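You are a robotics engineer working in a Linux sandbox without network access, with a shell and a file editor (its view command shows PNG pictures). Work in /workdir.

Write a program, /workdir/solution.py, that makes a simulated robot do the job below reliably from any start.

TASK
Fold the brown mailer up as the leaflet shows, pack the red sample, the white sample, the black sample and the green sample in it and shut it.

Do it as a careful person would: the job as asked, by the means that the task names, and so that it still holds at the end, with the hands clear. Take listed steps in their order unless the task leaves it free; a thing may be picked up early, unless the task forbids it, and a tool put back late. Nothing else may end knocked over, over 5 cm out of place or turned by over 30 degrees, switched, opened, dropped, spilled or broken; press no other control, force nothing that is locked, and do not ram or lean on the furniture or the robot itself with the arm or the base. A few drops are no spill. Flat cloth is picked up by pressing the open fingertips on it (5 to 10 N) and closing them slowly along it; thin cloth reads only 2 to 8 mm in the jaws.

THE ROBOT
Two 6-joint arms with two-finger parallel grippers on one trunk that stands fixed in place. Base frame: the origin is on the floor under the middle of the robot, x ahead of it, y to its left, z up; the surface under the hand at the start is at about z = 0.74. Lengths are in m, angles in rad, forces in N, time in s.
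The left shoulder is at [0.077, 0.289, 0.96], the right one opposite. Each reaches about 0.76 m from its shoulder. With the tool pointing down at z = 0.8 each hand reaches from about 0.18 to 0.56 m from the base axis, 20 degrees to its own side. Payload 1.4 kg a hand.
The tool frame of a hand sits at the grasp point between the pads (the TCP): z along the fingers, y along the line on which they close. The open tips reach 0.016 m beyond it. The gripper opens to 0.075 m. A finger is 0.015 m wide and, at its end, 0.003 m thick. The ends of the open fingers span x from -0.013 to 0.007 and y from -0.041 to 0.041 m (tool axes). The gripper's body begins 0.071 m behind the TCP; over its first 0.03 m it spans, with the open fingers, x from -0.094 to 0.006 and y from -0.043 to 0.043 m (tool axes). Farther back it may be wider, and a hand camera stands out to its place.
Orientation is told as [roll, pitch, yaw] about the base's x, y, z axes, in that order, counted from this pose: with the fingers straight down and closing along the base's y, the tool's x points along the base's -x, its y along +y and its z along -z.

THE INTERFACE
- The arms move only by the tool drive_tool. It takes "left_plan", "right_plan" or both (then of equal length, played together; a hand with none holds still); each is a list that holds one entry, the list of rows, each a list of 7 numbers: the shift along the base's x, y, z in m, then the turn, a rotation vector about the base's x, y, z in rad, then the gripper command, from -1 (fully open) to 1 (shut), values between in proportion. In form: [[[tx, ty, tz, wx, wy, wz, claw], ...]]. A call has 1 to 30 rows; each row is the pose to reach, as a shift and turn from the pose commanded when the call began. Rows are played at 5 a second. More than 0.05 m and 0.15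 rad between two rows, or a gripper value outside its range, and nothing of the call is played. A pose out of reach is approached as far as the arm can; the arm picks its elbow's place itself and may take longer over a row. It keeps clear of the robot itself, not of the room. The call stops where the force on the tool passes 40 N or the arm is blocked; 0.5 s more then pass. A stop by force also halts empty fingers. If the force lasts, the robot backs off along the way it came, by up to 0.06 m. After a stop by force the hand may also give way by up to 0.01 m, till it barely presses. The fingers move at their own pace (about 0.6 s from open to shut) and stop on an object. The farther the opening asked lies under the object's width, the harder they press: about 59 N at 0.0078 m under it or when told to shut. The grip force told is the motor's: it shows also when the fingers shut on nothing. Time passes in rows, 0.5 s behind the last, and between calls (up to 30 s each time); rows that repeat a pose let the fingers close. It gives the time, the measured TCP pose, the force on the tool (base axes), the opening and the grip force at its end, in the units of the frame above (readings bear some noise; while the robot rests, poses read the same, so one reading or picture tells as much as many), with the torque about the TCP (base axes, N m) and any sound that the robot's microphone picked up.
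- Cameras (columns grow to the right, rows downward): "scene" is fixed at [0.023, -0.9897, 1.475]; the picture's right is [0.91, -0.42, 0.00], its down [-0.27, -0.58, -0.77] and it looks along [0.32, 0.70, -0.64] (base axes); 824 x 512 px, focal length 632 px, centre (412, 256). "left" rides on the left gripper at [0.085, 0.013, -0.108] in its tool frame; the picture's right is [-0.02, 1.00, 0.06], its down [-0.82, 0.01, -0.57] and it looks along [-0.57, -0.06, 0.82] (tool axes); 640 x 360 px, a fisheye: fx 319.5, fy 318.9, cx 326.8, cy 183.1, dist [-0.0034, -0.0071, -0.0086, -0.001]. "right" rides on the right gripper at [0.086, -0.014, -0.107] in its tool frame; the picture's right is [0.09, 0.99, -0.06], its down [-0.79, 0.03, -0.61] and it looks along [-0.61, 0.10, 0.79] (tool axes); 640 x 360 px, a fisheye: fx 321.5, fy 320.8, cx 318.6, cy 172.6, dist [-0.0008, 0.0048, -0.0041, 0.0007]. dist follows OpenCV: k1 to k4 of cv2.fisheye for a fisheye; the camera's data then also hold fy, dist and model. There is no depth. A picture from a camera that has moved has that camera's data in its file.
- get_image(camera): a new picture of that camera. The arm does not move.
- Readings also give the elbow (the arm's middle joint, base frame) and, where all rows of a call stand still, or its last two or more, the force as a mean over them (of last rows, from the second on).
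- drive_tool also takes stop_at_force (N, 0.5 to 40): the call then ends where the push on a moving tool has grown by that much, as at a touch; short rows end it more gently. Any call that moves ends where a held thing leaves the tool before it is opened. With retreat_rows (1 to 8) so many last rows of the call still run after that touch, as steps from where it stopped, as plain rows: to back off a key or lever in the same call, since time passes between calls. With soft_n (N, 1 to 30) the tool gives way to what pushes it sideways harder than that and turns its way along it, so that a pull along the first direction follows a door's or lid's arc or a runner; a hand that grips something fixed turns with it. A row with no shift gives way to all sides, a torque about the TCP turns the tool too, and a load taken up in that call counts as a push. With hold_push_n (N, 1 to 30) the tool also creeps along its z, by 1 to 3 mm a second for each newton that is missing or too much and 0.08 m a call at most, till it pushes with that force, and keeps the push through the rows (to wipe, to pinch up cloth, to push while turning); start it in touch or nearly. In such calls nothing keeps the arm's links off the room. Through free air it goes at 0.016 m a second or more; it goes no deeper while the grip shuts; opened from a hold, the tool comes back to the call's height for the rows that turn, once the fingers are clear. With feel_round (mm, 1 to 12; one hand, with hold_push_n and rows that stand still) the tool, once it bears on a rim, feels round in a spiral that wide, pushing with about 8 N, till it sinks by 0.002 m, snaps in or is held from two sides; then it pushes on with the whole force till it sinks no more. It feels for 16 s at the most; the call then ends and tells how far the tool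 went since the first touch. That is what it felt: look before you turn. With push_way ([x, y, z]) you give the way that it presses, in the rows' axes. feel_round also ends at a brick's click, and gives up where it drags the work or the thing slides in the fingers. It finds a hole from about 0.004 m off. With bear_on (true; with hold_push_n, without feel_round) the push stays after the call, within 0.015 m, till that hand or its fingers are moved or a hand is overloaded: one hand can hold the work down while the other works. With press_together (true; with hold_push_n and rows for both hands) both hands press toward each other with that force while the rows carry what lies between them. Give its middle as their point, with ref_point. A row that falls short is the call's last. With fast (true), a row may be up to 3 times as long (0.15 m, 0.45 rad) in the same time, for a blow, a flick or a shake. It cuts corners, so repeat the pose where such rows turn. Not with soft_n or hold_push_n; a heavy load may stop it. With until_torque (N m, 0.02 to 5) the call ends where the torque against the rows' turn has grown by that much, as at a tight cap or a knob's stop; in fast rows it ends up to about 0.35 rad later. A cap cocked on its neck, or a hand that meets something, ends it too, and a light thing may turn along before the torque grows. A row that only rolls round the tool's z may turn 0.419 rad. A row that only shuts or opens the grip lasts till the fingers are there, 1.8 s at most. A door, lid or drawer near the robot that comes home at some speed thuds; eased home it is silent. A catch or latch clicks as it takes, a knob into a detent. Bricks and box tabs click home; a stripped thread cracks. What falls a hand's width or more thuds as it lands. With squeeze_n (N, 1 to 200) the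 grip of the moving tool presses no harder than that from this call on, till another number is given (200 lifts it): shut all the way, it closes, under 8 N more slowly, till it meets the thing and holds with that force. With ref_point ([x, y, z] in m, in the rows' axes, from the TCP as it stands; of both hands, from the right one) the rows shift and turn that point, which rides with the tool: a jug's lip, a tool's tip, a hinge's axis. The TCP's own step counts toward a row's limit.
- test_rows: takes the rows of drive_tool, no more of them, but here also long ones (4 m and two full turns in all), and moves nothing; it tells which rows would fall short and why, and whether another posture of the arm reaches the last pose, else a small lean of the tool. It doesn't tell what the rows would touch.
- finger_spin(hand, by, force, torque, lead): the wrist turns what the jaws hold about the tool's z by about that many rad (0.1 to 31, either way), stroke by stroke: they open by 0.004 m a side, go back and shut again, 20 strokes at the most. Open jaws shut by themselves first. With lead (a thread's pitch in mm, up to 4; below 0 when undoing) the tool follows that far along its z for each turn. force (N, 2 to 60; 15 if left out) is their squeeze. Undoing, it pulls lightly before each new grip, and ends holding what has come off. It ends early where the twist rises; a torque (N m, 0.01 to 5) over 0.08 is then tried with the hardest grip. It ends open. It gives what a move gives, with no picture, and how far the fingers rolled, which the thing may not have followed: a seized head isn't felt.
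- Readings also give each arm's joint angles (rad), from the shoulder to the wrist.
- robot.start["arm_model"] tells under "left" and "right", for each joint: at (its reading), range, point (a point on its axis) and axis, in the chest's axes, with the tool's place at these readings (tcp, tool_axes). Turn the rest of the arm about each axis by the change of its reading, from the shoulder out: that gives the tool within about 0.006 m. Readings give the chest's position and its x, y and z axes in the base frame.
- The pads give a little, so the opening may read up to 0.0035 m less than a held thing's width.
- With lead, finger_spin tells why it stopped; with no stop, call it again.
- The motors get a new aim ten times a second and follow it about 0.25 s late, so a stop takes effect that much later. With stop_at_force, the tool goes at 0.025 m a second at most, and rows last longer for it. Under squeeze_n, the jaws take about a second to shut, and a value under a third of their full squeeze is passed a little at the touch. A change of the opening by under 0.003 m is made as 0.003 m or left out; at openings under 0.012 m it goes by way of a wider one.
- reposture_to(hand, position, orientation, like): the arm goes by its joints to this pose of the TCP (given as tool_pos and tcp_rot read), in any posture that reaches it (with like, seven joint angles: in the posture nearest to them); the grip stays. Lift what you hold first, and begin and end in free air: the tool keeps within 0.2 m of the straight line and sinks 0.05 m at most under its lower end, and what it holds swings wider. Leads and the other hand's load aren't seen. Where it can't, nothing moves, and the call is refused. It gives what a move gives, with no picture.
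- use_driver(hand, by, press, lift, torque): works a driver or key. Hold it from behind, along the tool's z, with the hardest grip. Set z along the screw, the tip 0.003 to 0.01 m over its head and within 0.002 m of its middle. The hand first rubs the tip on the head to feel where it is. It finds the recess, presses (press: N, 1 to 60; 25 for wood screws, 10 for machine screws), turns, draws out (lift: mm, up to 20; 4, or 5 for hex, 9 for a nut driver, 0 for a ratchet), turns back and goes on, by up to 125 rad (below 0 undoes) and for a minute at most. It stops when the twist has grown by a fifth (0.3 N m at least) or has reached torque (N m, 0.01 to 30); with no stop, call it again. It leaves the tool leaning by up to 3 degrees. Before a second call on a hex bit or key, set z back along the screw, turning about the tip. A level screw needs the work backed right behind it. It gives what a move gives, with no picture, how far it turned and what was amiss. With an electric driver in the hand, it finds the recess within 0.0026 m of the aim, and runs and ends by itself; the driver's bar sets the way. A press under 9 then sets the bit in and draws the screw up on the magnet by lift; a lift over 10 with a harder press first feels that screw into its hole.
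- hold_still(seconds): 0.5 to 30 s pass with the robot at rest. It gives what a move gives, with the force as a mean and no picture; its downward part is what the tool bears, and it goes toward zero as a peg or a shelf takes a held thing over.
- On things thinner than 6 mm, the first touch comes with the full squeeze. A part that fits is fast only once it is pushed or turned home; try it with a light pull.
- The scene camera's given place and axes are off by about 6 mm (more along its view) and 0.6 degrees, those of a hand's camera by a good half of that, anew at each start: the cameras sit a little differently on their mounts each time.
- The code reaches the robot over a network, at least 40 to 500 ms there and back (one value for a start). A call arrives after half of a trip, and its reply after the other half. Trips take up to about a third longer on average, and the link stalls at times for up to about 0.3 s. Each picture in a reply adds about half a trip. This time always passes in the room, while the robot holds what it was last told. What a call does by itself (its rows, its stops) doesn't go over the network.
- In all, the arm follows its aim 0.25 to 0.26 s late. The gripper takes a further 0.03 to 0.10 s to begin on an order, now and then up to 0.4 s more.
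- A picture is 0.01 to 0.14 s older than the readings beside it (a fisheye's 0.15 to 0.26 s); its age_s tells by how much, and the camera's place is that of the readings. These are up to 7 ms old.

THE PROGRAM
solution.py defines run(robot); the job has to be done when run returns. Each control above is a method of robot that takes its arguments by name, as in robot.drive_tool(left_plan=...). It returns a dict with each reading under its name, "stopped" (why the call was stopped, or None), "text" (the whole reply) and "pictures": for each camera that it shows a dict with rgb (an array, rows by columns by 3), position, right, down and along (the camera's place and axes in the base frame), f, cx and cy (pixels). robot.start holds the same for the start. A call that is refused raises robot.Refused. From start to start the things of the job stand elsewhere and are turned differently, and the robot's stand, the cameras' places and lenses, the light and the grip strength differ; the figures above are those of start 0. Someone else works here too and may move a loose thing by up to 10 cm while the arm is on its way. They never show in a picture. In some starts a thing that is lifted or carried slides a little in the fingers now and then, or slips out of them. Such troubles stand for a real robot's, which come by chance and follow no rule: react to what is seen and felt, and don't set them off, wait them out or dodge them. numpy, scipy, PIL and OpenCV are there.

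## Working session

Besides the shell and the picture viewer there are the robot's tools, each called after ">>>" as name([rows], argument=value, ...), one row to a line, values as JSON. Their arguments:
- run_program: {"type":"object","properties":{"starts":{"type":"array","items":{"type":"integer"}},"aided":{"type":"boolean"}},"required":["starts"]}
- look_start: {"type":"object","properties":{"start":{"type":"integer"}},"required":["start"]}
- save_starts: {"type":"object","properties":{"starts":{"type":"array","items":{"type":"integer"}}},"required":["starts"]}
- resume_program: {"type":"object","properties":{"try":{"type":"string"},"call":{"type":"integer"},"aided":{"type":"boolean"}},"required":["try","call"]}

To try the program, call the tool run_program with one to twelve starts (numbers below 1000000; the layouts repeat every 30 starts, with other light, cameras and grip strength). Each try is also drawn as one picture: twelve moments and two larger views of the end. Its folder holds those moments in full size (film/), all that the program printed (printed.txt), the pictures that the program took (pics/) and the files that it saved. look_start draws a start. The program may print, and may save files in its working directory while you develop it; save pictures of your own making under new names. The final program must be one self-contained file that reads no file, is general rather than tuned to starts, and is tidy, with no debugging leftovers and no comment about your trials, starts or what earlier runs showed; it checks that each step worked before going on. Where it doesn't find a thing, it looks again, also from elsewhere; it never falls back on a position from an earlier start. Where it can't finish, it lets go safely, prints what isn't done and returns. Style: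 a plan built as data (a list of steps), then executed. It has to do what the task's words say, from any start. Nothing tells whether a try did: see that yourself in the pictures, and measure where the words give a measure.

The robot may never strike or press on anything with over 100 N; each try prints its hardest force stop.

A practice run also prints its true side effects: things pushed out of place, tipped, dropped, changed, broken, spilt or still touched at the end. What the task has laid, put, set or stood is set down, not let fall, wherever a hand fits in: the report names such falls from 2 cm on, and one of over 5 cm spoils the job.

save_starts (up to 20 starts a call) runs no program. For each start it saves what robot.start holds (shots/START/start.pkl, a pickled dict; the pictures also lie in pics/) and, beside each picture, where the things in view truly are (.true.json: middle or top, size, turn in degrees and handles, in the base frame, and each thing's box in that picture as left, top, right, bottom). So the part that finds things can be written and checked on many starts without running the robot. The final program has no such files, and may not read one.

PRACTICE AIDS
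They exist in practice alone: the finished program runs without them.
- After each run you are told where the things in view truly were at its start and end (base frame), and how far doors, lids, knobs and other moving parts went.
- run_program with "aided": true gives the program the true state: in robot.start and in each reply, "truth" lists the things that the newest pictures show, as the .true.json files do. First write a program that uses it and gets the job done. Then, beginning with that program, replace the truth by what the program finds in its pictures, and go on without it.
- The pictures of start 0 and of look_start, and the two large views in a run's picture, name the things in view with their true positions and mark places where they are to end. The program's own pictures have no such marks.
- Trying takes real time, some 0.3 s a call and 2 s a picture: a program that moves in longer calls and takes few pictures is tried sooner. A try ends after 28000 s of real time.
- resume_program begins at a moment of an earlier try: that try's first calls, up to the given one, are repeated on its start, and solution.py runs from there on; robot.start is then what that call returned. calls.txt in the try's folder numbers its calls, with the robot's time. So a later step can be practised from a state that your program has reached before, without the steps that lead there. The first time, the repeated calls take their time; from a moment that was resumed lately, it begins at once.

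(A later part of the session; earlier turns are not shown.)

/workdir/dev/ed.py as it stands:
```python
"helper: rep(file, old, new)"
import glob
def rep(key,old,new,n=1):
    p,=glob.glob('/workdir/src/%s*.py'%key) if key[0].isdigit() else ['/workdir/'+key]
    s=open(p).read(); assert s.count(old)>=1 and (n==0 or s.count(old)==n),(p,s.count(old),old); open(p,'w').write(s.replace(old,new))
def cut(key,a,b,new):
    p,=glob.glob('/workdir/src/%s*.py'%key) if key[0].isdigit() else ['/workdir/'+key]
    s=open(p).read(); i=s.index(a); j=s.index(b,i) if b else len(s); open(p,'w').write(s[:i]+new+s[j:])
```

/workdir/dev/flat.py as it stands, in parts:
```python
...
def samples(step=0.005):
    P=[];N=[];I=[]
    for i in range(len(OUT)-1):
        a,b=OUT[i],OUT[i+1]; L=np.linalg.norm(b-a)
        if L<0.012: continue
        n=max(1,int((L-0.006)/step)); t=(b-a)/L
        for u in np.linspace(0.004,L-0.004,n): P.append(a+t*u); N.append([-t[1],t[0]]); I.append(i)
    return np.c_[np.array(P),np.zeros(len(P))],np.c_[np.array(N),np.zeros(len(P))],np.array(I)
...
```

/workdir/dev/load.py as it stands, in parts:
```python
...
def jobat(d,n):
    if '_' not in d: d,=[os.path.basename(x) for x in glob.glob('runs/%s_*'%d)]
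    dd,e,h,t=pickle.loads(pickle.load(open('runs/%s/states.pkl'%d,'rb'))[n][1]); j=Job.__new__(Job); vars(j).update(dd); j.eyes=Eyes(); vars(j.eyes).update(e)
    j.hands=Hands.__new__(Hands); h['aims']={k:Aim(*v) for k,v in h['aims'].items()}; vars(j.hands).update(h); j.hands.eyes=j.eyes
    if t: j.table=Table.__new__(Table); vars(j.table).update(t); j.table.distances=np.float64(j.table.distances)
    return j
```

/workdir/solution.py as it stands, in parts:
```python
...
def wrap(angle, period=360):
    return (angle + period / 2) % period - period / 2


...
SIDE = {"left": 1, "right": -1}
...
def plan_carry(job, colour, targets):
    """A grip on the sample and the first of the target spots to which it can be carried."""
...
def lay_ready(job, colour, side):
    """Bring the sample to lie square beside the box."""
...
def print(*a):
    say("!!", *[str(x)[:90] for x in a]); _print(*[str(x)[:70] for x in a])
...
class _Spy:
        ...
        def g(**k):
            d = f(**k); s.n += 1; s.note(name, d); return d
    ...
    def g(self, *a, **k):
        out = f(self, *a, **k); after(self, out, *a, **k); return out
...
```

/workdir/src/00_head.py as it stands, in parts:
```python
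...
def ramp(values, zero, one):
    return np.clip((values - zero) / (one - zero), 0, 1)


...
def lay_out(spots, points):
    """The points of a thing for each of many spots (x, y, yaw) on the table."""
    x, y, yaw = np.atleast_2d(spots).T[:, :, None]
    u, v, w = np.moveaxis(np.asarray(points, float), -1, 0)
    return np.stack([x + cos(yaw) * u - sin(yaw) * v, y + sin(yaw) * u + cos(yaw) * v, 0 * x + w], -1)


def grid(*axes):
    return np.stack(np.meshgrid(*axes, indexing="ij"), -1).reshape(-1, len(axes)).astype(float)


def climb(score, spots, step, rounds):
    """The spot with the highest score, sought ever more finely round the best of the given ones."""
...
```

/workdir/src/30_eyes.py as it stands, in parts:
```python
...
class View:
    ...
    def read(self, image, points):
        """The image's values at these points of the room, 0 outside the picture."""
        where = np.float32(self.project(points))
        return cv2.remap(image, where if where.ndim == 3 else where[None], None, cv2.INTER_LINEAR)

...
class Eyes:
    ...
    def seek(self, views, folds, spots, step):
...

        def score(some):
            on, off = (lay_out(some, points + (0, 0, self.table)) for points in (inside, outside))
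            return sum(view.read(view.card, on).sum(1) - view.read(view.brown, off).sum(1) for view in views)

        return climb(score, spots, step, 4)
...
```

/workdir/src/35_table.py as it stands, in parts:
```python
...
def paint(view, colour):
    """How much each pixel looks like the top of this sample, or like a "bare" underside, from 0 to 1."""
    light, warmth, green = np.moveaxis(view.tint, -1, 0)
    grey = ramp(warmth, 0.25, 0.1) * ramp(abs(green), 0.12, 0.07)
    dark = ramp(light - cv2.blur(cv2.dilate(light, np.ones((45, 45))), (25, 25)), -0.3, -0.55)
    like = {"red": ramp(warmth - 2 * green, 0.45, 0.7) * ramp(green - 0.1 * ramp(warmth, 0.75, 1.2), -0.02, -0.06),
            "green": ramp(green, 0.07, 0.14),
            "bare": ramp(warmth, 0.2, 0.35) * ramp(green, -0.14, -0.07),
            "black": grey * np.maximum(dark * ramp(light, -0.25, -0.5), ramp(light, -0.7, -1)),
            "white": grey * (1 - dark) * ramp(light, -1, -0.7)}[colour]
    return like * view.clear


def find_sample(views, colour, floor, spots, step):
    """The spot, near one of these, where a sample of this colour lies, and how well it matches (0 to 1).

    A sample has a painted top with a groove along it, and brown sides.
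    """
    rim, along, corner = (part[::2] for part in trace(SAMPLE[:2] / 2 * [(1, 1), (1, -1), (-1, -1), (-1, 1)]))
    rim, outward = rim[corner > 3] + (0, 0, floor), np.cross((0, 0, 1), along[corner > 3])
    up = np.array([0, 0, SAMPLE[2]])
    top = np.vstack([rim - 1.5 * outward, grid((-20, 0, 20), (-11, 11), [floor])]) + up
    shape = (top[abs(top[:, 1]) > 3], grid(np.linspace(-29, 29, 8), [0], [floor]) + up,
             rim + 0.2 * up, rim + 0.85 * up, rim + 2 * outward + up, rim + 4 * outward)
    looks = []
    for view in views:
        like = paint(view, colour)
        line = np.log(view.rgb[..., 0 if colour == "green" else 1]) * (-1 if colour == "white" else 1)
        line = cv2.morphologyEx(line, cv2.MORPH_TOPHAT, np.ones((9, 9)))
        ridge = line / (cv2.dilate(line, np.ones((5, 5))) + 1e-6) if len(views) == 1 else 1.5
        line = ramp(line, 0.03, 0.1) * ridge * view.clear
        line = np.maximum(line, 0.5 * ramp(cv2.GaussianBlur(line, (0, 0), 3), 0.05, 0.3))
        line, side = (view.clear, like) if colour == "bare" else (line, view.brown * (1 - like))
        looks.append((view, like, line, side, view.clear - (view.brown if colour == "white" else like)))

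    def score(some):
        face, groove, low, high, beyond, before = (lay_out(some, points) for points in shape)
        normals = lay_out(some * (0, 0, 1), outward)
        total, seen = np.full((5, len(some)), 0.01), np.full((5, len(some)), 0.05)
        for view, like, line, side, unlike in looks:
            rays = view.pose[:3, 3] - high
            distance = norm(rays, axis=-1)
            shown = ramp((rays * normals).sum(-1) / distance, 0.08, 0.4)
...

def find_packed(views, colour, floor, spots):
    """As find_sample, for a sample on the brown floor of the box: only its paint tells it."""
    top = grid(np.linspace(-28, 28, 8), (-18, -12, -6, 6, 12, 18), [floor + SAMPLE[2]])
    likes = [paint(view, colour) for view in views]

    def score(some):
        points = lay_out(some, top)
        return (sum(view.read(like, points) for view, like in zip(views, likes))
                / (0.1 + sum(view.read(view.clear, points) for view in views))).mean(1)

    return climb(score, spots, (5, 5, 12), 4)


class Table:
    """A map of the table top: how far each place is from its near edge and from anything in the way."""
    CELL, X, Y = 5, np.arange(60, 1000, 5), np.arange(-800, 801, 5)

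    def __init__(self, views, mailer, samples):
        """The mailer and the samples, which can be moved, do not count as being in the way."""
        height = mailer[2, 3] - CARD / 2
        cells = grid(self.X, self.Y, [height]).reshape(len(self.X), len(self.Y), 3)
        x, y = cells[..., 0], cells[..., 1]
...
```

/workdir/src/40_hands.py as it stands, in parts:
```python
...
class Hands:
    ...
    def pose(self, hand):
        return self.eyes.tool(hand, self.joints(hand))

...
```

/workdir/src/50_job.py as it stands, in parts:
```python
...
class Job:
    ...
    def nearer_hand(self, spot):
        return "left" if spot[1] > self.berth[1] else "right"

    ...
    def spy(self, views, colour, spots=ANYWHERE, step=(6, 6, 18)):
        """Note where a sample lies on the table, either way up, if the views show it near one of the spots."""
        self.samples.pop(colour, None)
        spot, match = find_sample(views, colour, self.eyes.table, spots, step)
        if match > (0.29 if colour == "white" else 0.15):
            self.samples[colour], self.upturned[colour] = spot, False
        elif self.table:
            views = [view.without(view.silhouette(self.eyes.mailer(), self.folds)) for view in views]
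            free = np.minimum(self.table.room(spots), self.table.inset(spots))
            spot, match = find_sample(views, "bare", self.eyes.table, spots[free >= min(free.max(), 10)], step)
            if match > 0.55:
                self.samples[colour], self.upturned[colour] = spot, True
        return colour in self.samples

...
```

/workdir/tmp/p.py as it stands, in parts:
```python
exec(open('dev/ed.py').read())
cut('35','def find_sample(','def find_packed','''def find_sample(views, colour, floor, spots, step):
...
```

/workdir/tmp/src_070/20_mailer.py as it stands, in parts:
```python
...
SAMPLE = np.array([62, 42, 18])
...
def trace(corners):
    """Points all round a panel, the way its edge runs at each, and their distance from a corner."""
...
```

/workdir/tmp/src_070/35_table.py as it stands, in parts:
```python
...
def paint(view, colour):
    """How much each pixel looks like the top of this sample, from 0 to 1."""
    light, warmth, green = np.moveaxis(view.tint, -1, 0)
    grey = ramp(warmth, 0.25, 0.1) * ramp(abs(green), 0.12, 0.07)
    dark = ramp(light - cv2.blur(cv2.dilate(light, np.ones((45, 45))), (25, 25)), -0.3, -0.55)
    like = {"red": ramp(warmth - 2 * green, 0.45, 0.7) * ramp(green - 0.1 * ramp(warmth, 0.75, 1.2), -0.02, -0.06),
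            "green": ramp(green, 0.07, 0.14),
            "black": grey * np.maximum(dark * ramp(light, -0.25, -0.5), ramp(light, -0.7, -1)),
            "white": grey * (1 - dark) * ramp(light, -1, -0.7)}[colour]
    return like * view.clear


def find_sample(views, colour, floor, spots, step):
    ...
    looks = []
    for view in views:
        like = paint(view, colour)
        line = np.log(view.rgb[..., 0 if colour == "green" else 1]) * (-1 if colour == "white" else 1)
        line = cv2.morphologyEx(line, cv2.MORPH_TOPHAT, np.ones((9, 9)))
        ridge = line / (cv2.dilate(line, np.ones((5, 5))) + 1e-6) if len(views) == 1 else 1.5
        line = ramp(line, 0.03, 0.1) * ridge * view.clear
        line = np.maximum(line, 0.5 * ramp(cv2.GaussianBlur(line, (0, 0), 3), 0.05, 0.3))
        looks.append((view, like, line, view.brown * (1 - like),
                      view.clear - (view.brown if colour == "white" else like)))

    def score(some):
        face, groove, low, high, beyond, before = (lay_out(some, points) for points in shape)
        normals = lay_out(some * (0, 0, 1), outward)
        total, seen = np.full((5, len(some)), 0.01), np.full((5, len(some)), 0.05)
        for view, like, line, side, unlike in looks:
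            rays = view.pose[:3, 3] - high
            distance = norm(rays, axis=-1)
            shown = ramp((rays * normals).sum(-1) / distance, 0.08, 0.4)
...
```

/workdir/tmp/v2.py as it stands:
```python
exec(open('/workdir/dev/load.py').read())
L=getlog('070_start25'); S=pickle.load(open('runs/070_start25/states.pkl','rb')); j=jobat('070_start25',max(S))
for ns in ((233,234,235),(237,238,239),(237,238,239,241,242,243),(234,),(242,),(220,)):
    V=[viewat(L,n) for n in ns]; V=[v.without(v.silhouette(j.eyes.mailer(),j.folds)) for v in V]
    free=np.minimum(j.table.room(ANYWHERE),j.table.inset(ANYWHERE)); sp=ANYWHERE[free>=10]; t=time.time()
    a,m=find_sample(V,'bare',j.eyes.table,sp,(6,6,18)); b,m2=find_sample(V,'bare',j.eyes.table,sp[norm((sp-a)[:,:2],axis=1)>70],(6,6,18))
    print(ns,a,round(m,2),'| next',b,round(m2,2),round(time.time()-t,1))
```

View /workdir/tmp/a.png

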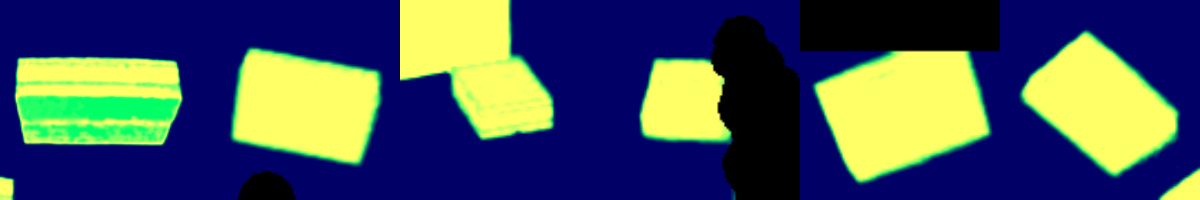

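```bash
cd /workdir && python - <<'E'
exec(open('dev/ed.py').read())
rep('35','''    """How much each pixel looks like the top of this sample, or like a "bare" underside, from 0 to 1."""''','''    """How much each pixel looks like the top of this sample, from 0 to 1."""''')
rep('35','''            "bare": ramp(warmth, 0.2, 0.35) * ramp(green, -0.14, -0.07),
''','')
rep('35','''        line, side = (view.clear, like) if colour == "bare" else (line, view.brown * (1 - like))
        looks.append((view, like, line, side, view.clear - (view.brown if colour == "white" else like)))
''','''        looks.append((view, like, line, view.brown * (1 - like),
                      view.clear - (view.brown if colour == "white" else like)))
''')
rep('35','''    rim, along, corner = (part[::2] for part in trace(SAMPLE[:2] / 2 * [(1, 1), (1, -1), (-1, -1), (-1, 1)]))
    rim, outward = rim[corner > 3] + (0, 0, floor), np.cross((0, 0, 1), along[corner > 3])
    up = np.array([0, 0, SAMPLE[2]])
''','''    rim, outward, up = sample_rim(floor)
''')
rep('35','''def find_sample(''','''def sample_rim(floor):
    """Points round the foot of a sample, the way outward at each, and the way to its top."""
    rim, along, corner = (part[::2] for part in trace(SAMPLE[:2] / 2 * [(1, 1), (1, -1), (-1, -1), (-1, 1)]))
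    return rim[corner > 3] + (0, 0, floor), np.cross((0, 0, 1), along[corner > 3]), SAMPLE * (0, 0, 1)


def share_seen(views, images, points):
    """The mean of the views' images over what they show of each set of points."""
    weights = [(view.focal[0] / norm(view.pose[:3, 3] - points[:, 0], axis=1)) ** 2 for view in views]
    return (sum(weight * view.read(image, points).mean(1) for view, image, weight in zip(views, images, weights))
            / sum(weight * view.read(view.clear, points).mean(1) + 0.01 for view, weight in zip(views, weights)))


def find_sample(''')
cut('35','def find_packed','class Table','''def find_upturned(views, floor, spots, step):
    """As find_sample, for a sample that shows its underside: it is brown all over."""
    rim, outward, up = sample_rim(floor)
    inside = np.vstack([rim - 1.5 * outward, rim - 1.5 * outward + up, rim * (0.5, 0.5, 1) + up])
    likes = [view.brown * ramp(abs(view.tint[..., 2]), 0.13, 0.07) for view in views]

    def score(some):
        around = [lay_out(some, rim + 3 * outward + height * up) for height in (0, 1)]
        clear = sum(view.read(view.clear, around[0]) for view in views)
        table = sum(np.maximum(*(view.read(view.clear - view.brown, points) for points in around)) for view in views)
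        return share_seen(views, likes, lay_out(some, inside)) ** 2 * (table / np.maximum(clear, table + 0.1)).mean(1)

    return climb(score, spots, step, 7)


def find_packed(views, colour, floor, spots):
    """As find_sample, for a sample on the brown floor of the box: only its paint tells it."""
    top = grid(np.linspace(-28, 28, 8), (-18, -12, -6, 6, 12, 18), [floor + SAMPLE[2]])
    likes = [paint(view, colour) for view in views]

    def score(some):
        points = lay_out(some, top)
        return (sum(view.read(like, points) for view, like in zip(views, likes))
                / (0.1 + sum(view.read(view.clear, points) for view in views))).mean(1)

    return climb(score, spots, (5, 5, 12), 4)


''')
cut('35','def share_seen','def find_sample(','')
rep('35','''        around = [lay_out(some, rim + 3 * outward + height * up) for height in (0, 1)]
        clear = sum(view.read(view.clear, around[0]) for view in views)
        table = sum(np.maximum(*(view.read(view.clear - view.brown, points) for points in around)) for view in views)
        return share_seen(views, likes, lay_out(some, inside)) ** 2 * (table / np.maximum(clear, table + 0.1)).mean(1)
''','''        body, low, high = (lay_out(some, points) for points in (inside, rim + 3 * outward, rim + 3 * outward + up))
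        bounded = sum(np.maximum(view.read(view.clear - view.brown, low), view.read(view.clear - view.brown, high))
                      for view in views)
        shown = sum(np.maximum(view.read(view.clear, low), view.read(view.clear, high)) for view in views)
        return mean_seen(views, likes, body) ** 2 * (bounded / (0.1 + shown)).mean(1)
''')
rep('35','''def find_upturned''','''def mean_seen(views, images, points):
    """The mean of the views' images over each set of points; a point that no view shows counts as 0."""
    return (sum(view.read(image, points) for view, image in zip(views, images))
            / (0.1 + sum(view.read(view.clear, points) for view in views))).mean(1)


def find_upturned''')
cut('35','''
    def score(some):
        points = lay_out(some, top)
''','class Table','''    return climb(lambda some: mean_seen(views, likes, lay_out(some, top)), spots, (5, 5, 12), 4)


''')
rep('50','''find_sample(views, "bare", self.eyes.table''','''find_upturned(views, self.eyes.table''')
E
sed -i "s/find_sample(V,'bare',/find_upturned(V,/g" tmp/v2.py; python tmp/v2.py
```

```text
(233, 234, 235) [ 427.5 -165.6   87.9] 0.69 | next [744.  -28.4  73.4] 0.38 0.7
(237, 238, 239) [ 427.5 -165.7   82.8] 0.47 | next [744.  -28.6  72.6] 0.39 0.6
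(237, 238, 239, 241, 242, 243) [ 427.8 -167.1   85. ] 0.63 | next [738.  -47.3  72. ] 0.16 1.2
(234,) [ 427.3 -165.6   87.5] 0.74 | next [485.  346.1 100.3] 0.28 0.2
(242,) [ 429.6 -168.4   87.5] 0.63 | next [ 674.6 -415.3  -11.6] 0.12 0.2
(220,) [ 456.5 -284.5  -20.3] 0.24 | next [ 674.6 -429.   119.2] 0.28 0.2
```

```bash
cd /workdir && sed -i 's/if match > 0.55:/if match > 0.5:/' src/50_job.py && dev/build && python -m pyflakes solution.py 2>/dev/null | head
cat > tmp/p1.py <<'E'
exec(open('/workdir/dev/load.py').read())
for d,idx,c in (('070_start24',13,'white'),('070_start24',14,'black'),('070_start4',14,'black')):
    S=pickle.load(open('runs/%s/states.pkl'%d,'rb')); n=min(k for k in S if S[k][0]==idx); j=jobat(d,n)
    def move_sample(job,colour,*ch):
        t=time.time(); g,tg=plan_carry(job,colour,ch); print(d,job.eyes.spot,job.samples[colour],g,tg,round(time.time()-t,1)); job.samples[colour]=tg+(0,0,wrap(g.twist,90))
    try: lay_ready(j,c,SIDE[j.nearer_hand(j.samples[c])])
    except Trouble as t: print(t)
E
python tmp/p1.py
```

```text
070_start24 [387.5  30.8  -1.3] [ 549.6 -197.7   15.9] Grip(hand='right', twist=0, lean=15, ahead=0) [ 382.2 -214.1  268.7] 0.5
070_start24 [358.5  36.3 -12.9] [ 476.9 -258.3   13.1] Grip(hand='right', twist=0, lean=15, ahead=0) [ 303.8 -202.6   77.1] 0.4
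070_start4 [385.5 -13.4   2.5] [558.6 328.5  21.1] Grip(hand='left', twist=0, lean=15, ahead=0) [374.7 231.4 272.5] 0.6
```

>>> run_program(starts=[3,4,5,7,8,13,14,15,16,20,24,25], aided=true)

```text
start 3: the program ran to its end; ended at 543 s after 248 calls; force stops 0; side effects: none; picture: runs/071_start3/film.png
truly, at the start (base frame, m): brown mailer middle [0.397, -0.002, 0.733], turned -102.0 degrees; red sample middle [0.539, -0.301, 0.74], turned -39.0 degrees; brown mailer inside top [0.401, -0.002, 0.734], turned -102.0 degrees; white sample middle [0.499, 0.277, 0.74], turned -39.0 degrees; black sample middle [0.399, 0.39, 0.74], turned -125.0 degrees; green sample middle [0.45, -0.414, 0.74], turned 31.0 degrees; brown mailer left front ear middle [0.333, 0.144, 0.733], turned to -0.0 degrees (shut 90.0, open 0.0); brown mailer left wall top middle [0.434, 0.164, 0.733], turned to 0.0 degrees (shut 90.0, open 0.0); brown mailer left outer wall middle [0.426, 0.13, 0.733], turned to 0.0 degrees (shut 90.0, open 0.0); brown mailer left inner wall middle [0.441, 0.198, 0.733], turned to 0.0 degrees (shut 90.0, open 0.0); brown mailer front wall middle [0.304, 0.019, 0.733], turned to 0.0 degrees (shut 90.0, open 0.0); brown mailer left back ear middle [0.517, 0.104, 0.733], turned to 0.0 degrees (shut 90.0, open 0.0); brown mailer right front ear middle [0.278, -0.107, 0.733], turned to -0.0 degrees (shut 90.0, open 0.0); brown mailer right wall top middle [0.361, -0.168, 0.733], turned to 0.0 degrees (shut 90.0, open 0.0); brown mailer right inner wall middle [0.354, -0.201, 0.733], turned to 0.0 degrees (shut 90.0, open 0.0); brown mailer right outer wall middle [0.369, -0.134, 0.733], turned to 0.0 degrees (shut 90.0, open 0.0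)
truly, at the end (base frame, m): brown mailer middle [0.341, 0.006, 0.733], turned -98.0 degrees; red sample middle [0.539, -0.301, 0.74], turned -39.0 degrees; brown mailer inside top [0.345, 0.005, 0.735], turned -98.0 degrees; white sample middle [0.499, 0.277, 0.74], turned -39.0 degrees; black sample middle [0.399, 0.39, 0.74], turned -125.0 degrees; green sample middle [0.45, -0.414, 0.74], turned 31.0 degrees; brown mailer right inner wall middle [0.317, -0.159, 0.779], turned to 76.2 degrees (shut 90.0, open 0.0); brown mailer right wall top middle [0.317, -0.161, 0.747], turned to 10.9 degrees (shut 90.0, open 0.0); brown mailer left front ear middle [0.298, 0.113, 0.774], turned to 90.2 degrees (shut 90.0, open 0.0); brown mailer left inner wall middle [0.371, 0.206, 0.745], turned to 5.4 degrees (shut 90.0, open 0.0); brown mailer right front ear middle [0.267, -0.091, 0.774], turned to 77.1 degrees (shut 90.0, open 0.0); brown mailer right outer wall middle [0.322, -0.127, 0.739], turned to 11.5 degrees (shut 90.0, open 0.0); brown mailer left wall top middle [0.366, 0.174, 0.734], turned to 14.0 degrees (shut 90.0, open 0.0); brown mailer left outer wall middle [0.361, 0.139, 0.733], turned to 0.0 degrees (shut 90.0, open 0.0); brown mailer right back ear middle [0.399, -0.104, 0.774], turned to 89.4 degrees (shut 90.0, open 0.0); brown mailer left back ear middle [0.43, 0.101, 0.773], turned to 75.4 degrees (shut 90.0, open 0.0)
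truly, parts that move: brown mailer left front ear turns from 90 (shut) to 0 (open) degrees: -0 at the start, -0 to 99.4 on the way, 90.2 at the end; brown mailer left wall top turns from 90 (shut) to 0 (open) degrees: 0 at the start, 0 to 41 on the way, 14 at the end; brown mailer left outer wall turns from 90 (shut) to 0 (open) degrees: 0 at the start, 0 to 4 on the way, 0 at the end; brown mailer left inner wall turns from 90 (shut) to 0 (open) degrees: 0 at the start, 0 to 21.9 on the way, 5.4 at the end; brown mailer front wall turns from 90 (shut) to 0 (open) degrees: 0 at the start, 0 to 92.1 on the way, 53.5 at the end; brown mailer left back ear turns from 90 (shut) to 0 (open) degrees: 0 at the start, 0 to 110.6 on the way, 75.4 at the end; brown mailer right front ear turns from 90 (shut) to 0 (open) degrees: -0 at the start, -0 to 90.8 on the way, 77.1 at the end; brown mailer right wall top turns from 90 (shut) to 0 (open) degrees: 0 at the start, -8.1 to 67.4 on the way, 10.9 at the end
stand the walls up and lock the right side: the tabs of the right side
stand the walls up and lock the right side: the front wall does not co
stand the walls up and lock the right side: the tabs of the right side
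stand the walls up and lock the right side: the tabs of the right side
Not done: stand the walls up and lock the right side; lock the left side; set th

start 4: the program ran to its end; ended at 531 s after 238 calls; force stops 1, the hardest at 40 N; side effects: none; picture: runs/071_start4/film.png
truly, at the start (base frame, m): brown mailer middle [0.285, 0.037, 0.732], turned -86.0 degrees; red sample middle [0.247, -0.27, 0.739], turned -11.0 degrees; brown mailer inside top [0.289, 0.037, 0.733], turned -86.0 degrees; white sample middle [0.402, -0.172, 0.739], turned -16.0 degrees; black sample middle [0.559, 0.238, 0.739], turned -161.0 degrees; green sample middle [0.372, 0.416, 0.739], turned -46.0 degrees; brown mailer left back ear middle [0.37, 0.171, 0.732], turned to 0.0 degrees (shut 90.0, open 0.0); brown mailer left wall top middle [0.274, 0.206, 0.732], turned to 0.0 degrees (shut 90.0, open 0.0); brown mailer right outer wall middle [0.293, -0.098, 0.732], turned to 0.0 degrees (shut 90.0, open 0.0); brown mailer left outer wall middle [0.276, 0.171, 0.732], turned to 0.0 degrees (shut 90.0, open 0.0); brown mailer left inner wall middle [0.272, 0.24, 0.732], turned to 0.0 degrees (shut 90.0, open 0.0); brown mailer right front ear middle [0.199, -0.098, 0.732], turned to -0.0 degrees (shut 90.0, open 0.0); brown mailer right wall top middle [0.295, -0.133, 0.732], turned to 0.0 degrees (shut 90.0, open 0.0); brown mailer right inner wall middle [0.297, -0.167, 0.732], turned to 0.0 degrees (shut 90.0, open 0.0); brown mailer left lid wing middle [0.468, 0.164, 0.732], turned to 0.0 degrees (shut 90.0, open 0.0); brown mailer front wall middle [0.189, 0.031, 0.732], turned to 0.0 degrees (shut 90.0, open 0.0)
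truly, at the end (base frame, m): brown mailer middle [0.368, 0.086, 0.732], turned -88.0 degrees; red sample middle [0.247, -0.27, 0.739], turned -11.0 degrees; brown mailer inside top [0.372, 0.086, 0.733], turned -88.0 degrees; white sample middle [0.427, -0.316, 0.739], turned -16.0 degrees; black sample middle [0.516, 0.331, 0.739], turned -161.0 degrees; green sample middle [0.393, 0.466, 0.739], turned -45.0 degrees; brown mailer left front ear middle [0.3, 0.184, 0.774], turned to 89.9 degrees (shut 90.0, open 0.0); brown mailer left inner wall middle [0.36, 0.29, 0.735], turned to 6.9 degrees (shut 90.0, open 0.0); brown mailer left wall top middle [0.362, 0.256, 0.732], turned to -1.3 degrees (shut 90.0, open 0.0); brown mailer left outer wall middle [0.363, 0.221, 0.732], turned to 0.1 degrees (shut 90.0, open 0.0); brown mailer left back ear middle [0.435, 0.189, 0.773], turned to 89.3 degrees (shut 90.0, open 0.0); brown mailer front wall middle [0.282, 0.083, 0.755], turned to 46.5 degrees (shut 90.0, open 0.0); brown mailer right inner wall middle [0.373, -0.069, 0.778], turned to 71.5 degrees (shut 90.0, open 0.0); brown mailer right wall top middle [0.374, -0.081, 0.748], turned to 32.5 degrees (shut 90.0, open 0.0); brown mailer right front ear middle [0.305, -0.031, 0.771], turned to 58.4 degrees (shut 90.0, open 0.0); brown mailer left lid wing middle [0.53, 0.207, 0.807], turned to 0.0 degrees (shut 90.0, open 0.0)
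truly, parts that move: brown mailer left back ear turns from 90 (shut) to 0 (open) degrees: 0 at the start, 0 to 120.7 on the way, 89.3 at the end; brown mailer left wall top turns from 90 (shut) to 0 (open) degrees: 0 at the start, -8.8 to 39.2 on the way, -1.3 at the end; brown mailer right outer wall turns from 90 (shut) to 0 (open) degrees: 0 at the start, 0 to 90.4 on the way, 12.5 at the end; brown mailer left outer wall turns from 90 (shut) to 0 (open) degrees: 0 at the start, -2.5 to 3.2 on the way, 0.1 at the end; brown mailer left inner wall turns from 90 (shut) to 0 (open) degrees: 0 at the start, 0 to 23.9 on the way, 6.9 at the end; brown mailer right front ear turns from 90 (shut) to 0 (open) degrees: -0 at the start, -0 to 93.8 on the way, 58.4 at the end; brown mailer right wall top turns from 90 (shut) to 0 (open) degrees: 0 at the start, -0.1 to 62.1 on the way, 32.5 at the end; brown mailer right inner wall turns from 90 (shut) to 0 (open) degrees: 0 at the start, 0 to 122 on the way, 71.5 at the end
move samples out of the way: the green sample is not where it was seen
stand the walls up and lock the right side: the tabs of the right side
stand the walls up and lock the right side: the front wall does not co
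stand the walls up and lock the right side: the front ear is not in th
stand the walls up and lock the right side: the front ear is not in th
Not done: stand the walls up and lock the right side; lock the left side; set th

start 5: the program ran to its end; ended at 571 s after 253 calls; force stops 0; side effects: none; picture: runs/071_start5/film.png
truly, at the start (base frame, m): brown mailer middle [0.434, 0.006, 0.748], turned -89.0 degrees; red sample middle [0.486, -0.273, 0.756], turned -174.0 degrees; brown mailer inside top [0.438, 0.006, 0.75], turned -89.0 degrees; white sample middle [0.35, -0.249, 0.756], turned 127.0 degrees; black sample middle [0.426, 0.309, 0.756], turned -63.0 degrees; green sample middle [0.547, 0.349, 0.756], turned 161.0 degrees; white spirit bottle middle [0.42, 0.53, 0.87], turned 30.0 degrees; brown mailer right inner wall middle [0.437, -0.198, 0.748], turned to 0.0 degrees (shut 90.0, open 0.0); brown mailer right wall top middle [0.436, -0.164, 0.748], turned to 0.0 degrees (shut 90.0, open 0.0); brown mailer right front ear middle [0.342, -0.124, 0.748], turned to -0.0 degrees (shut 90.0, open 0.0); brown mailer left inner wall middle [0.431, 0.21, 0.748], turned to 0.0 degrees (shut 90.0, open 0.0); brown mailer right outer wall middle [0.436, -0.129, 0.748], turned to 0.0 degrees (shut 90.0, open 0.0); brown mailer left wall top middle [0.431, 0.176, 0.748], turned to 0.0 degrees (shut 90.0, open 0.0); brown mailer left front ear middle [0.338, 0.133, 0.748], turned to -0.0 degrees (shut 90.0, open 0.0); leaflet middle [0.7, -0.399, 0.88], turned -97.0 degrees
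truly, at the end (base frame, m): brown mailer middle [0.394, 0.001, 0.748], turned -91.0 degrees; red sample middle [0.487, -0.316, 0.756], turned -172.0 degrees; brown mailer inside top [0.398, 0.001, 0.75], turned -91.0 degrees; white sample middle [0.38, -0.391, 0.756], turned 128.0 degrees; black sample middle [0.43, 0.387, 0.756], turned -23.0 degrees; green sample middle [0.547, 0.349, 0.756], turned 161.0 degrees; brown mailer left front ear middle [0.333, 0.111, 0.789], turned to 70.5 degrees (shut 90.0, open 0.0); brown mailer right inner wall middle [0.393, -0.156, 0.794], turned to 73.2 degrees (shut 90.0, open 0.0); brown mailer left inner wall middle [0.396, 0.202, 0.763], turned to 7.4 degrees (shut 90.0, open 0.0); brown mailer right front ear middle [0.333, -0.098, 0.79], turned to 89.8 degrees (shut 90.0, open 0.0); brown mailer right wall top middle [0.392, -0.167, 0.764], turned to 29.9 degrees (shut 90.0, open 0.0); brown mailer left wall top middle [0.396, 0.171, 0.75], turned to 15.2 degrees (shut 90.0, open 0.0); brown mailer right outer wall middle [0.393, -0.133, 0.755], turned to 12.2 degrees (shut 90.0, open 0.0); brown mailer left outer wall middle [0.395, 0.136, 0.749], turned to 0.3 degrees (shut 90.0, open 0.0); brown mailer left back ear middle [0.46, 0.105, 0.79], turned to 80.3 degrees (shut 90.0, open 0.0); brown mailer right back ear middle [0.458, -0.103, 0.79], turned to 83.4 degrees (shut 90.0, open 0.0)
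truly, parts that move: brown mailer right inner wall turns from 90 (shut) to 0 (open) degrees: 0 at the start, 0 to 128.4 on the way, 73.2 at the end; brown mailer right wall top turns from 90 (shut) to 0 (open) degrees: 0 at the start, 0 to 60.7 on the way, 29.9 at the end; brown mailer right front ear turns from 90 (shut) to 0 (open) degrees: -0 at the start, -0 to 91.4 on the way, 89.8 at the end; brown mailer left inner wall turns from 90 (shut) to 0 (open) degrees: 0 at the start, 0 to 24.2 on the way, 7.4 at the end; brown mailer right outer wall turns from 90 (shut) to 0 (open) degrees: 0 at the start, 0 to 90.4 on the way, 12.2 at the end; brown mailer left wall top turns from 90 (shut) to 0 (open) degrees: 0 at the start, 0 to 38.4 on the way, 15.2 at the end; brown mailer left front ear turns from 90 (shut) to 0 (open) degrees: -0 at the start, -0 to 95.1 on the way, 70.5 at the end; brown mailer left outer wall turns from 90 (shut) to 0 (open) degrees: 0 at the start, 0 to 1 on the way, 0.3 at the end
stand the walls up and lock the right side: the tabs of the right side
stand the walls up and lock the right side: the back ear is not in the
stand the walls up and lock the right side: the tabs of the right side
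stand the walls up and lock the right side: the tabs of the right side
Not done: stand the walls up and lock the right side; lock the left side; set th

start 7: the program ran to its end; ended at 576 s after 266 calls; force stops 1, the hardest at 43 N; side effects: none; picture: runs/071_start7/film.png
truly, at the start (base frame, m): brown mailer middle [0.419, -0.027, 0.746], turned 30.0 degrees; red sample middle [0.522, 0.307, 0.754], turned 15.0 degrees; brown mailer inside top [0.417, -0.024, 0.748], turned 30.0 degrees; white sample middle [0.377, -0.329, 0.754], turned -123.0 degrees; black sample middle [0.479, -0.343, 0.754], turned 32.0 degrees; green sample middle [0.321, 0.362, 0.754], turned 27.0 degrees; brown mailer lid middle [0.325, 0.137, 0.746], turned to -0.0 degrees (shut 90.0, open 0.0); brown mailer back wall middle [0.371, 0.056, 0.746], turned to -0.0 degrees (shut 90.0, open 0.0); brown mailer left lid wing middle [0.224, 0.081, 0.746], turned to 0.0 degrees (shut 90.0, open 0.0); brown mailer tuck flap middle [0.28, 0.216, 0.746], turned to -0.0 degrees (shut 90.0, open 0.0); brown mailer left back ear middle [0.261, -0.009, 0.746], turned to 0.0 degrees (shut 90.0, open 0.0); brown mailer right lid wing middle [0.424, 0.196, 0.746], turned to 0.0 degrees (shut 90.0, open 0.0); brown mailer right back ear middle [0.484, 0.119, 0.746], turned to 0.0 degrees (shut 90.0, open 0.0); brown mailer left outer wall middle [0.302, -0.094, 0.746], turned to 0.0 degrees (shut 90.0, open 0.0); brown mailer left wall top middle [0.272, -0.112, 0.746], turned to 0.0 degrees (shut 90.0, open 0.0); brown mailer right outer wall middle [0.536, 0.04, 0.746], turned to 0.0 degrees (shut 90.0, open 0.0)
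truly, at the end (base frame, m): brown mailer middle [0.402, 0.005, 0.746], turned -90.0 degrees; red sample middle [0.459, 0.376, 0.754], turned 15.0 degrees; brown mailer inside top [0.406, 0.005, 0.748], turned -90.0 degrees; white sample middle [0.367, -0.393, 0.754], turned -124.0 degrees; black sample middle [0.479, -0.343, 0.754], turned 32.0 degrees; green sample middle [0.321, 0.362, 0.754], turned 27.0 degrees; brown mailer right inner wall middle [0.402, -0.159, 0.794], turned to 60.4 degrees (shut 90.0, open 0.0); brown mailer left front ear middle [0.342, 0.111, 0.787], turned to 76.9 degrees (shut 90.0, open 0.0); brown mailer left inner wall middle [0.401, 0.206, 0.76], turned to 6.8 degrees (shut 90.0, open 0.0); brown mailer right front ear middle [0.343, -0.095, 0.788], turned to 89.8 degrees (shut 90.0, open 0.0); brown mailer right wall top middle [0.402, -0.163, 0.761], turned to 29.5 degrees (shut 90.0, open 0.0); brown mailer left wall top middle [0.401, 0.174, 0.747], turned to 15.7 degrees (shut 90.0, open 0.0); brown mailer left outer wall middle [0.401, 0.14, 0.746], turned to 0.0 degrees (shut 90.0, open 0.0); brown mailer right outer wall middle [0.402, -0.13, 0.753], turned to 11.6 degrees (shut 90.0, open 0.0); brown mailer left back ear middle [0.467, 0.111, 0.788], turned to 78.0 degrees (shut 90.0, open 0.0); brown mailer right back ear middle [0.467, -0.098, 0.788], turned to 83.9 degrees (shut 90.0, open 0.0)
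truly, parts that move: brown mailer lid turns from 90 (shut) to 0 (open) degrees: -0 at the start, -0.6 to -0 on the way, -0.3 at the end; brown mailer back wall turns from 90 (shut) to 0 (open) degrees: -0 at the start, -0 to 91.8 on the way, 45.3 at the end; brown mailer left lid wing turns from 90 (shut) to 0 (open) degrees: 0 at the start, 0 to 0.1 on the way, 0.1 at the end; brown mailer tuck flap turns from 90 (shut) to 0 (open) degrees: -0 at the start, -0 to -0 on the way, 0 at the end; brown mailer left back ear turns from 90 (shut) to 0 (open) degrees: 0 at the start, 0 to 96.3 on the way, 78 at the end; brown mailer right lid wing turns from 90 (shut) to 0 (open) degrees: 0 at the start, 0 to 0.1 on the way, 0.1 at the end; brown mailer right back ear turns from 90 (shut) to 0 (open) degrees: 0 at the start, 0 to 90.9 on the way, 83.9 at the end; brown mailer left outer wall turns from 90 (shut) to 0 (open) degrees: 0 at the start, 0 to 0.7 on the way, 0 at the end
stand the walls up and lock the right side: the tabs of the right side
stand the walls up and lock the right side: the back ear is not in the
stand the walls up and lock the right side: the tabs of the right side
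stand the walls up and lock the right side: the back ear is not in the
Not done: stand the walls up and lock the right side; lock the left side; set th

start 8: the program ran to its end; ended at 440 s after 199 calls; force stops 0; side effects: none; picture: runs/071_start8/film.png
truly, at the start (base frame, m): brown mailer middle [0.391, -0.007, 0.748], turned -92.0 degrees; red sample middle [0.28, 0.346, 0.756], turned 0.0 degrees; brown mailer inside top [0.395, -0.007, 0.75], turned -92.0 degrees; white sample middle [0.41, -0.377, 0.756], turned -148.0 degrees; black sample middle [0.283, -0.264, 0.756], turned 177.0 degrees; green sample middle [0.507, 0.285, 0.756], turned -67.0 degrees; brown mailer left front ear middle [0.302, 0.125, 0.748], turned to -0.0 degrees (shut 90.0, open 0.0); brown mailer right front ear middle [0.293, -0.132, 0.748], turned to -0.0 degrees (shut 90.0, open 0.0); brown mailer right outer wall middle [0.387, -0.142, 0.748], turned to 0.0 degrees (shut 90.0, open 0.0); brown mailer right wall top middle [0.386, -0.176, 0.748], turned to 0.0 degrees (shut 90.0, open 0.0); brown mailer left outer wall middle [0.396, 0.128, 0.748], turned to 0.0 degrees (shut 90.0, open 0.0); brown mailer left wall top middle [0.397, 0.163, 0.748], turned to 0.0 degrees (shut 90.0, open 0.0); brown mailer right inner wall middle [0.385, -0.211, 0.748], turned to 0.0 degrees (shut 90.0, open 0.0); brown mailer left inner wall middle [0.398, 0.197, 0.748], turned to 0.0 degrees (shut 90.0, open 0.0); brown mailer front wall middle [0.296, -0.003, 0.748], turned to 0.0 degrees (shut 90.0, open 0.0); brown mailer right back ear middle [0.481, -0.138, 0.748], turned to 0.0 degrees (shut 90.0, open 0.0)
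truly, at the end (base frame, m): brown mailer middle [0.368, 0.026, 0.748], turned -85.0 degrees; red sample middle [0.28, 0.346, 0.756], turned 0.0 degrees; brown mailer inside top [0.372, 0.026, 0.75], turned -85.0 degrees; white sample middle [0.41, -0.377, 0.756], turned -148.0 degrees; black sample middle [0.271, -0.299, 0.756], turned 177.0 degrees; green sample middle [0.507, 0.285, 0.756], turned -67.0 degrees; brown mailer left inner wall middle [0.349, 0.227, 0.761], turned to 6.6 degrees (shut 90.0, open 0.0); brown mailer left front ear middle [0.294, 0.123, 0.79], turned to 82.0 degrees (shut 90.0, open 0.0); brown mailer left wall top middle [0.352, 0.195, 0.749], turned to 13.0 degrees (shut 90.0, open 0.0); brown mailer right inner wall middle [0.383, -0.142, 0.795], turned to 68.1 degrees (shut 90.0, open 0.0); brown mailer left outer wall middle [0.356, 0.16, 0.748], turned to 0.3 degrees (shut 90.0, open 0.0); brown mailer right front ear middle [0.313, -0.08, 0.79], turned to 89.9 degrees (shut 90.0, open 0.0); brown mailer right wall top middle [0.383, -0.142, 0.763], turned to 15.8 degrees (shut 90.0, open 0.0); brown mailer left back ear middle [0.432, 0.132, 0.789], turned to 89.7 degrees (shut 90.0, open 0.0); glue bottle middle [0.235, -0.505, 0.834], turned 45.0 degrees; brown mailer right outer wall middle [0.38, -0.108, 0.755], turned to 11.9 degrees (shut 90.0, open 0.0)
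truly, parts that move: brown mailer left front ear turns from 90 (shut) to 0 (open) degrees: -0 at the start, -0 to 98.1 on the way, 82 at the end; brown mailer right front ear turns from 90 (shut) to 0 (open) degrees: -0 at the start, -0 to 90.8 on the way, 89.9 at the end; brown mailer right outer wall turns from 90 (shut) to 0 (open) degrees: 0 at the start, -0.1 to 90.4 on the way, 11.9 at the end; brown mailer right wall top turns from 90 (shut) to 0 (open) degrees: 0 at the start, 0 to 72.5 on the way, 15.8 at the end; brown mailer left outer wall turns from 90 (shut) to 0 (open) degrees: 0 at the start, 0 to 0.8 on the way, 0.3 at the end; brown mailer left wall top turns from 90 (shut) to 0 (open) degrees: 0 at the start, 0 to 38.9 on the way, 13 at the end; brown mailer right inner wall turns from 90 (shut) to 0 (open) degrees: 0 at the start, 0 to 117.1 on the way, 68.1 at the end; brown mailer left inner wall turns from 90 (shut) to 0 (open) degrees: 0 at the start, 0 to 23.7 on the way, 6.6 at the end
stand the walls up and lock the right side: the tabs of the right side
stand the walls up and lock the right side: the front wall does not co
stand the walls up and lock the right side: the front ear is not in th
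stand the walls up and lock the right side: the front ear is not in th
Not done: stand the walls up and lock the right side; lock the left side; set th

start 13: the program ran to its end; ended at 605 s after 236 calls; force stops 1, the hardest at 48 N; side effects: none; picture: runs/071_start13/film.png
truly, at the start (base frame, m): brown mailer middle [0.447, -0.005, 0.736], turned -65.0 degrees; red sample middle [0.551, 0.313, 0.744], turned -170.0 degrees; brown mailer inside top [0.451, -0.003, 0.738], turned -65.0 degrees; white sample middle [0.372, 0.326, 0.744], turned 93.0 degrees; black sample middle [0.528, -0.313, 0.744], turned 147.0 degrees; green sample middle [0.433, -0.364, 0.744], turned 55.0 degrees; brown mailer right front ear middle [0.415, -0.161, 0.736], turned to -0.0 degrees (shut 90.0, open 0.0); brown mailer front wall middle [0.361, -0.044, 0.736], turned to 0.0 degrees (shut 90.0, open 0.0); brown mailer left front ear middle [0.308, 0.073, 0.736], turned to -0.0 degrees (shut 90.0, open 0.0); brown mailer left wall top middle [0.377, 0.15, 0.736], turned to 0.0 degrees (shut 90.0, open 0.0); brown mailer left inner wall middle [0.363, 0.181, 0.736], turned to 0.0 degrees (shut 90.0, open 0.0); brown mailer left outer wall middle [0.391, 0.118, 0.736], turned to 0.0 degrees (shut 90.0, open 0.0); brown mailer right outer wall middle [0.503, -0.127, 0.736], turned to 0.0 degrees (shut 90.0, open 0.0); brown mailer right wall top middle [0.518, -0.159, 0.736], turned to 0.0 degrees (shut 90.0, open 0.0); brown mailer right inner wall middle [0.532, -0.19, 0.736], turned to 0.0 degrees (shut 90.0, open 0.0); brown mailer left back ear middle [0.48, 0.152, 0.736], turned to 0.0 degrees (shut 90.0, open 0.0)
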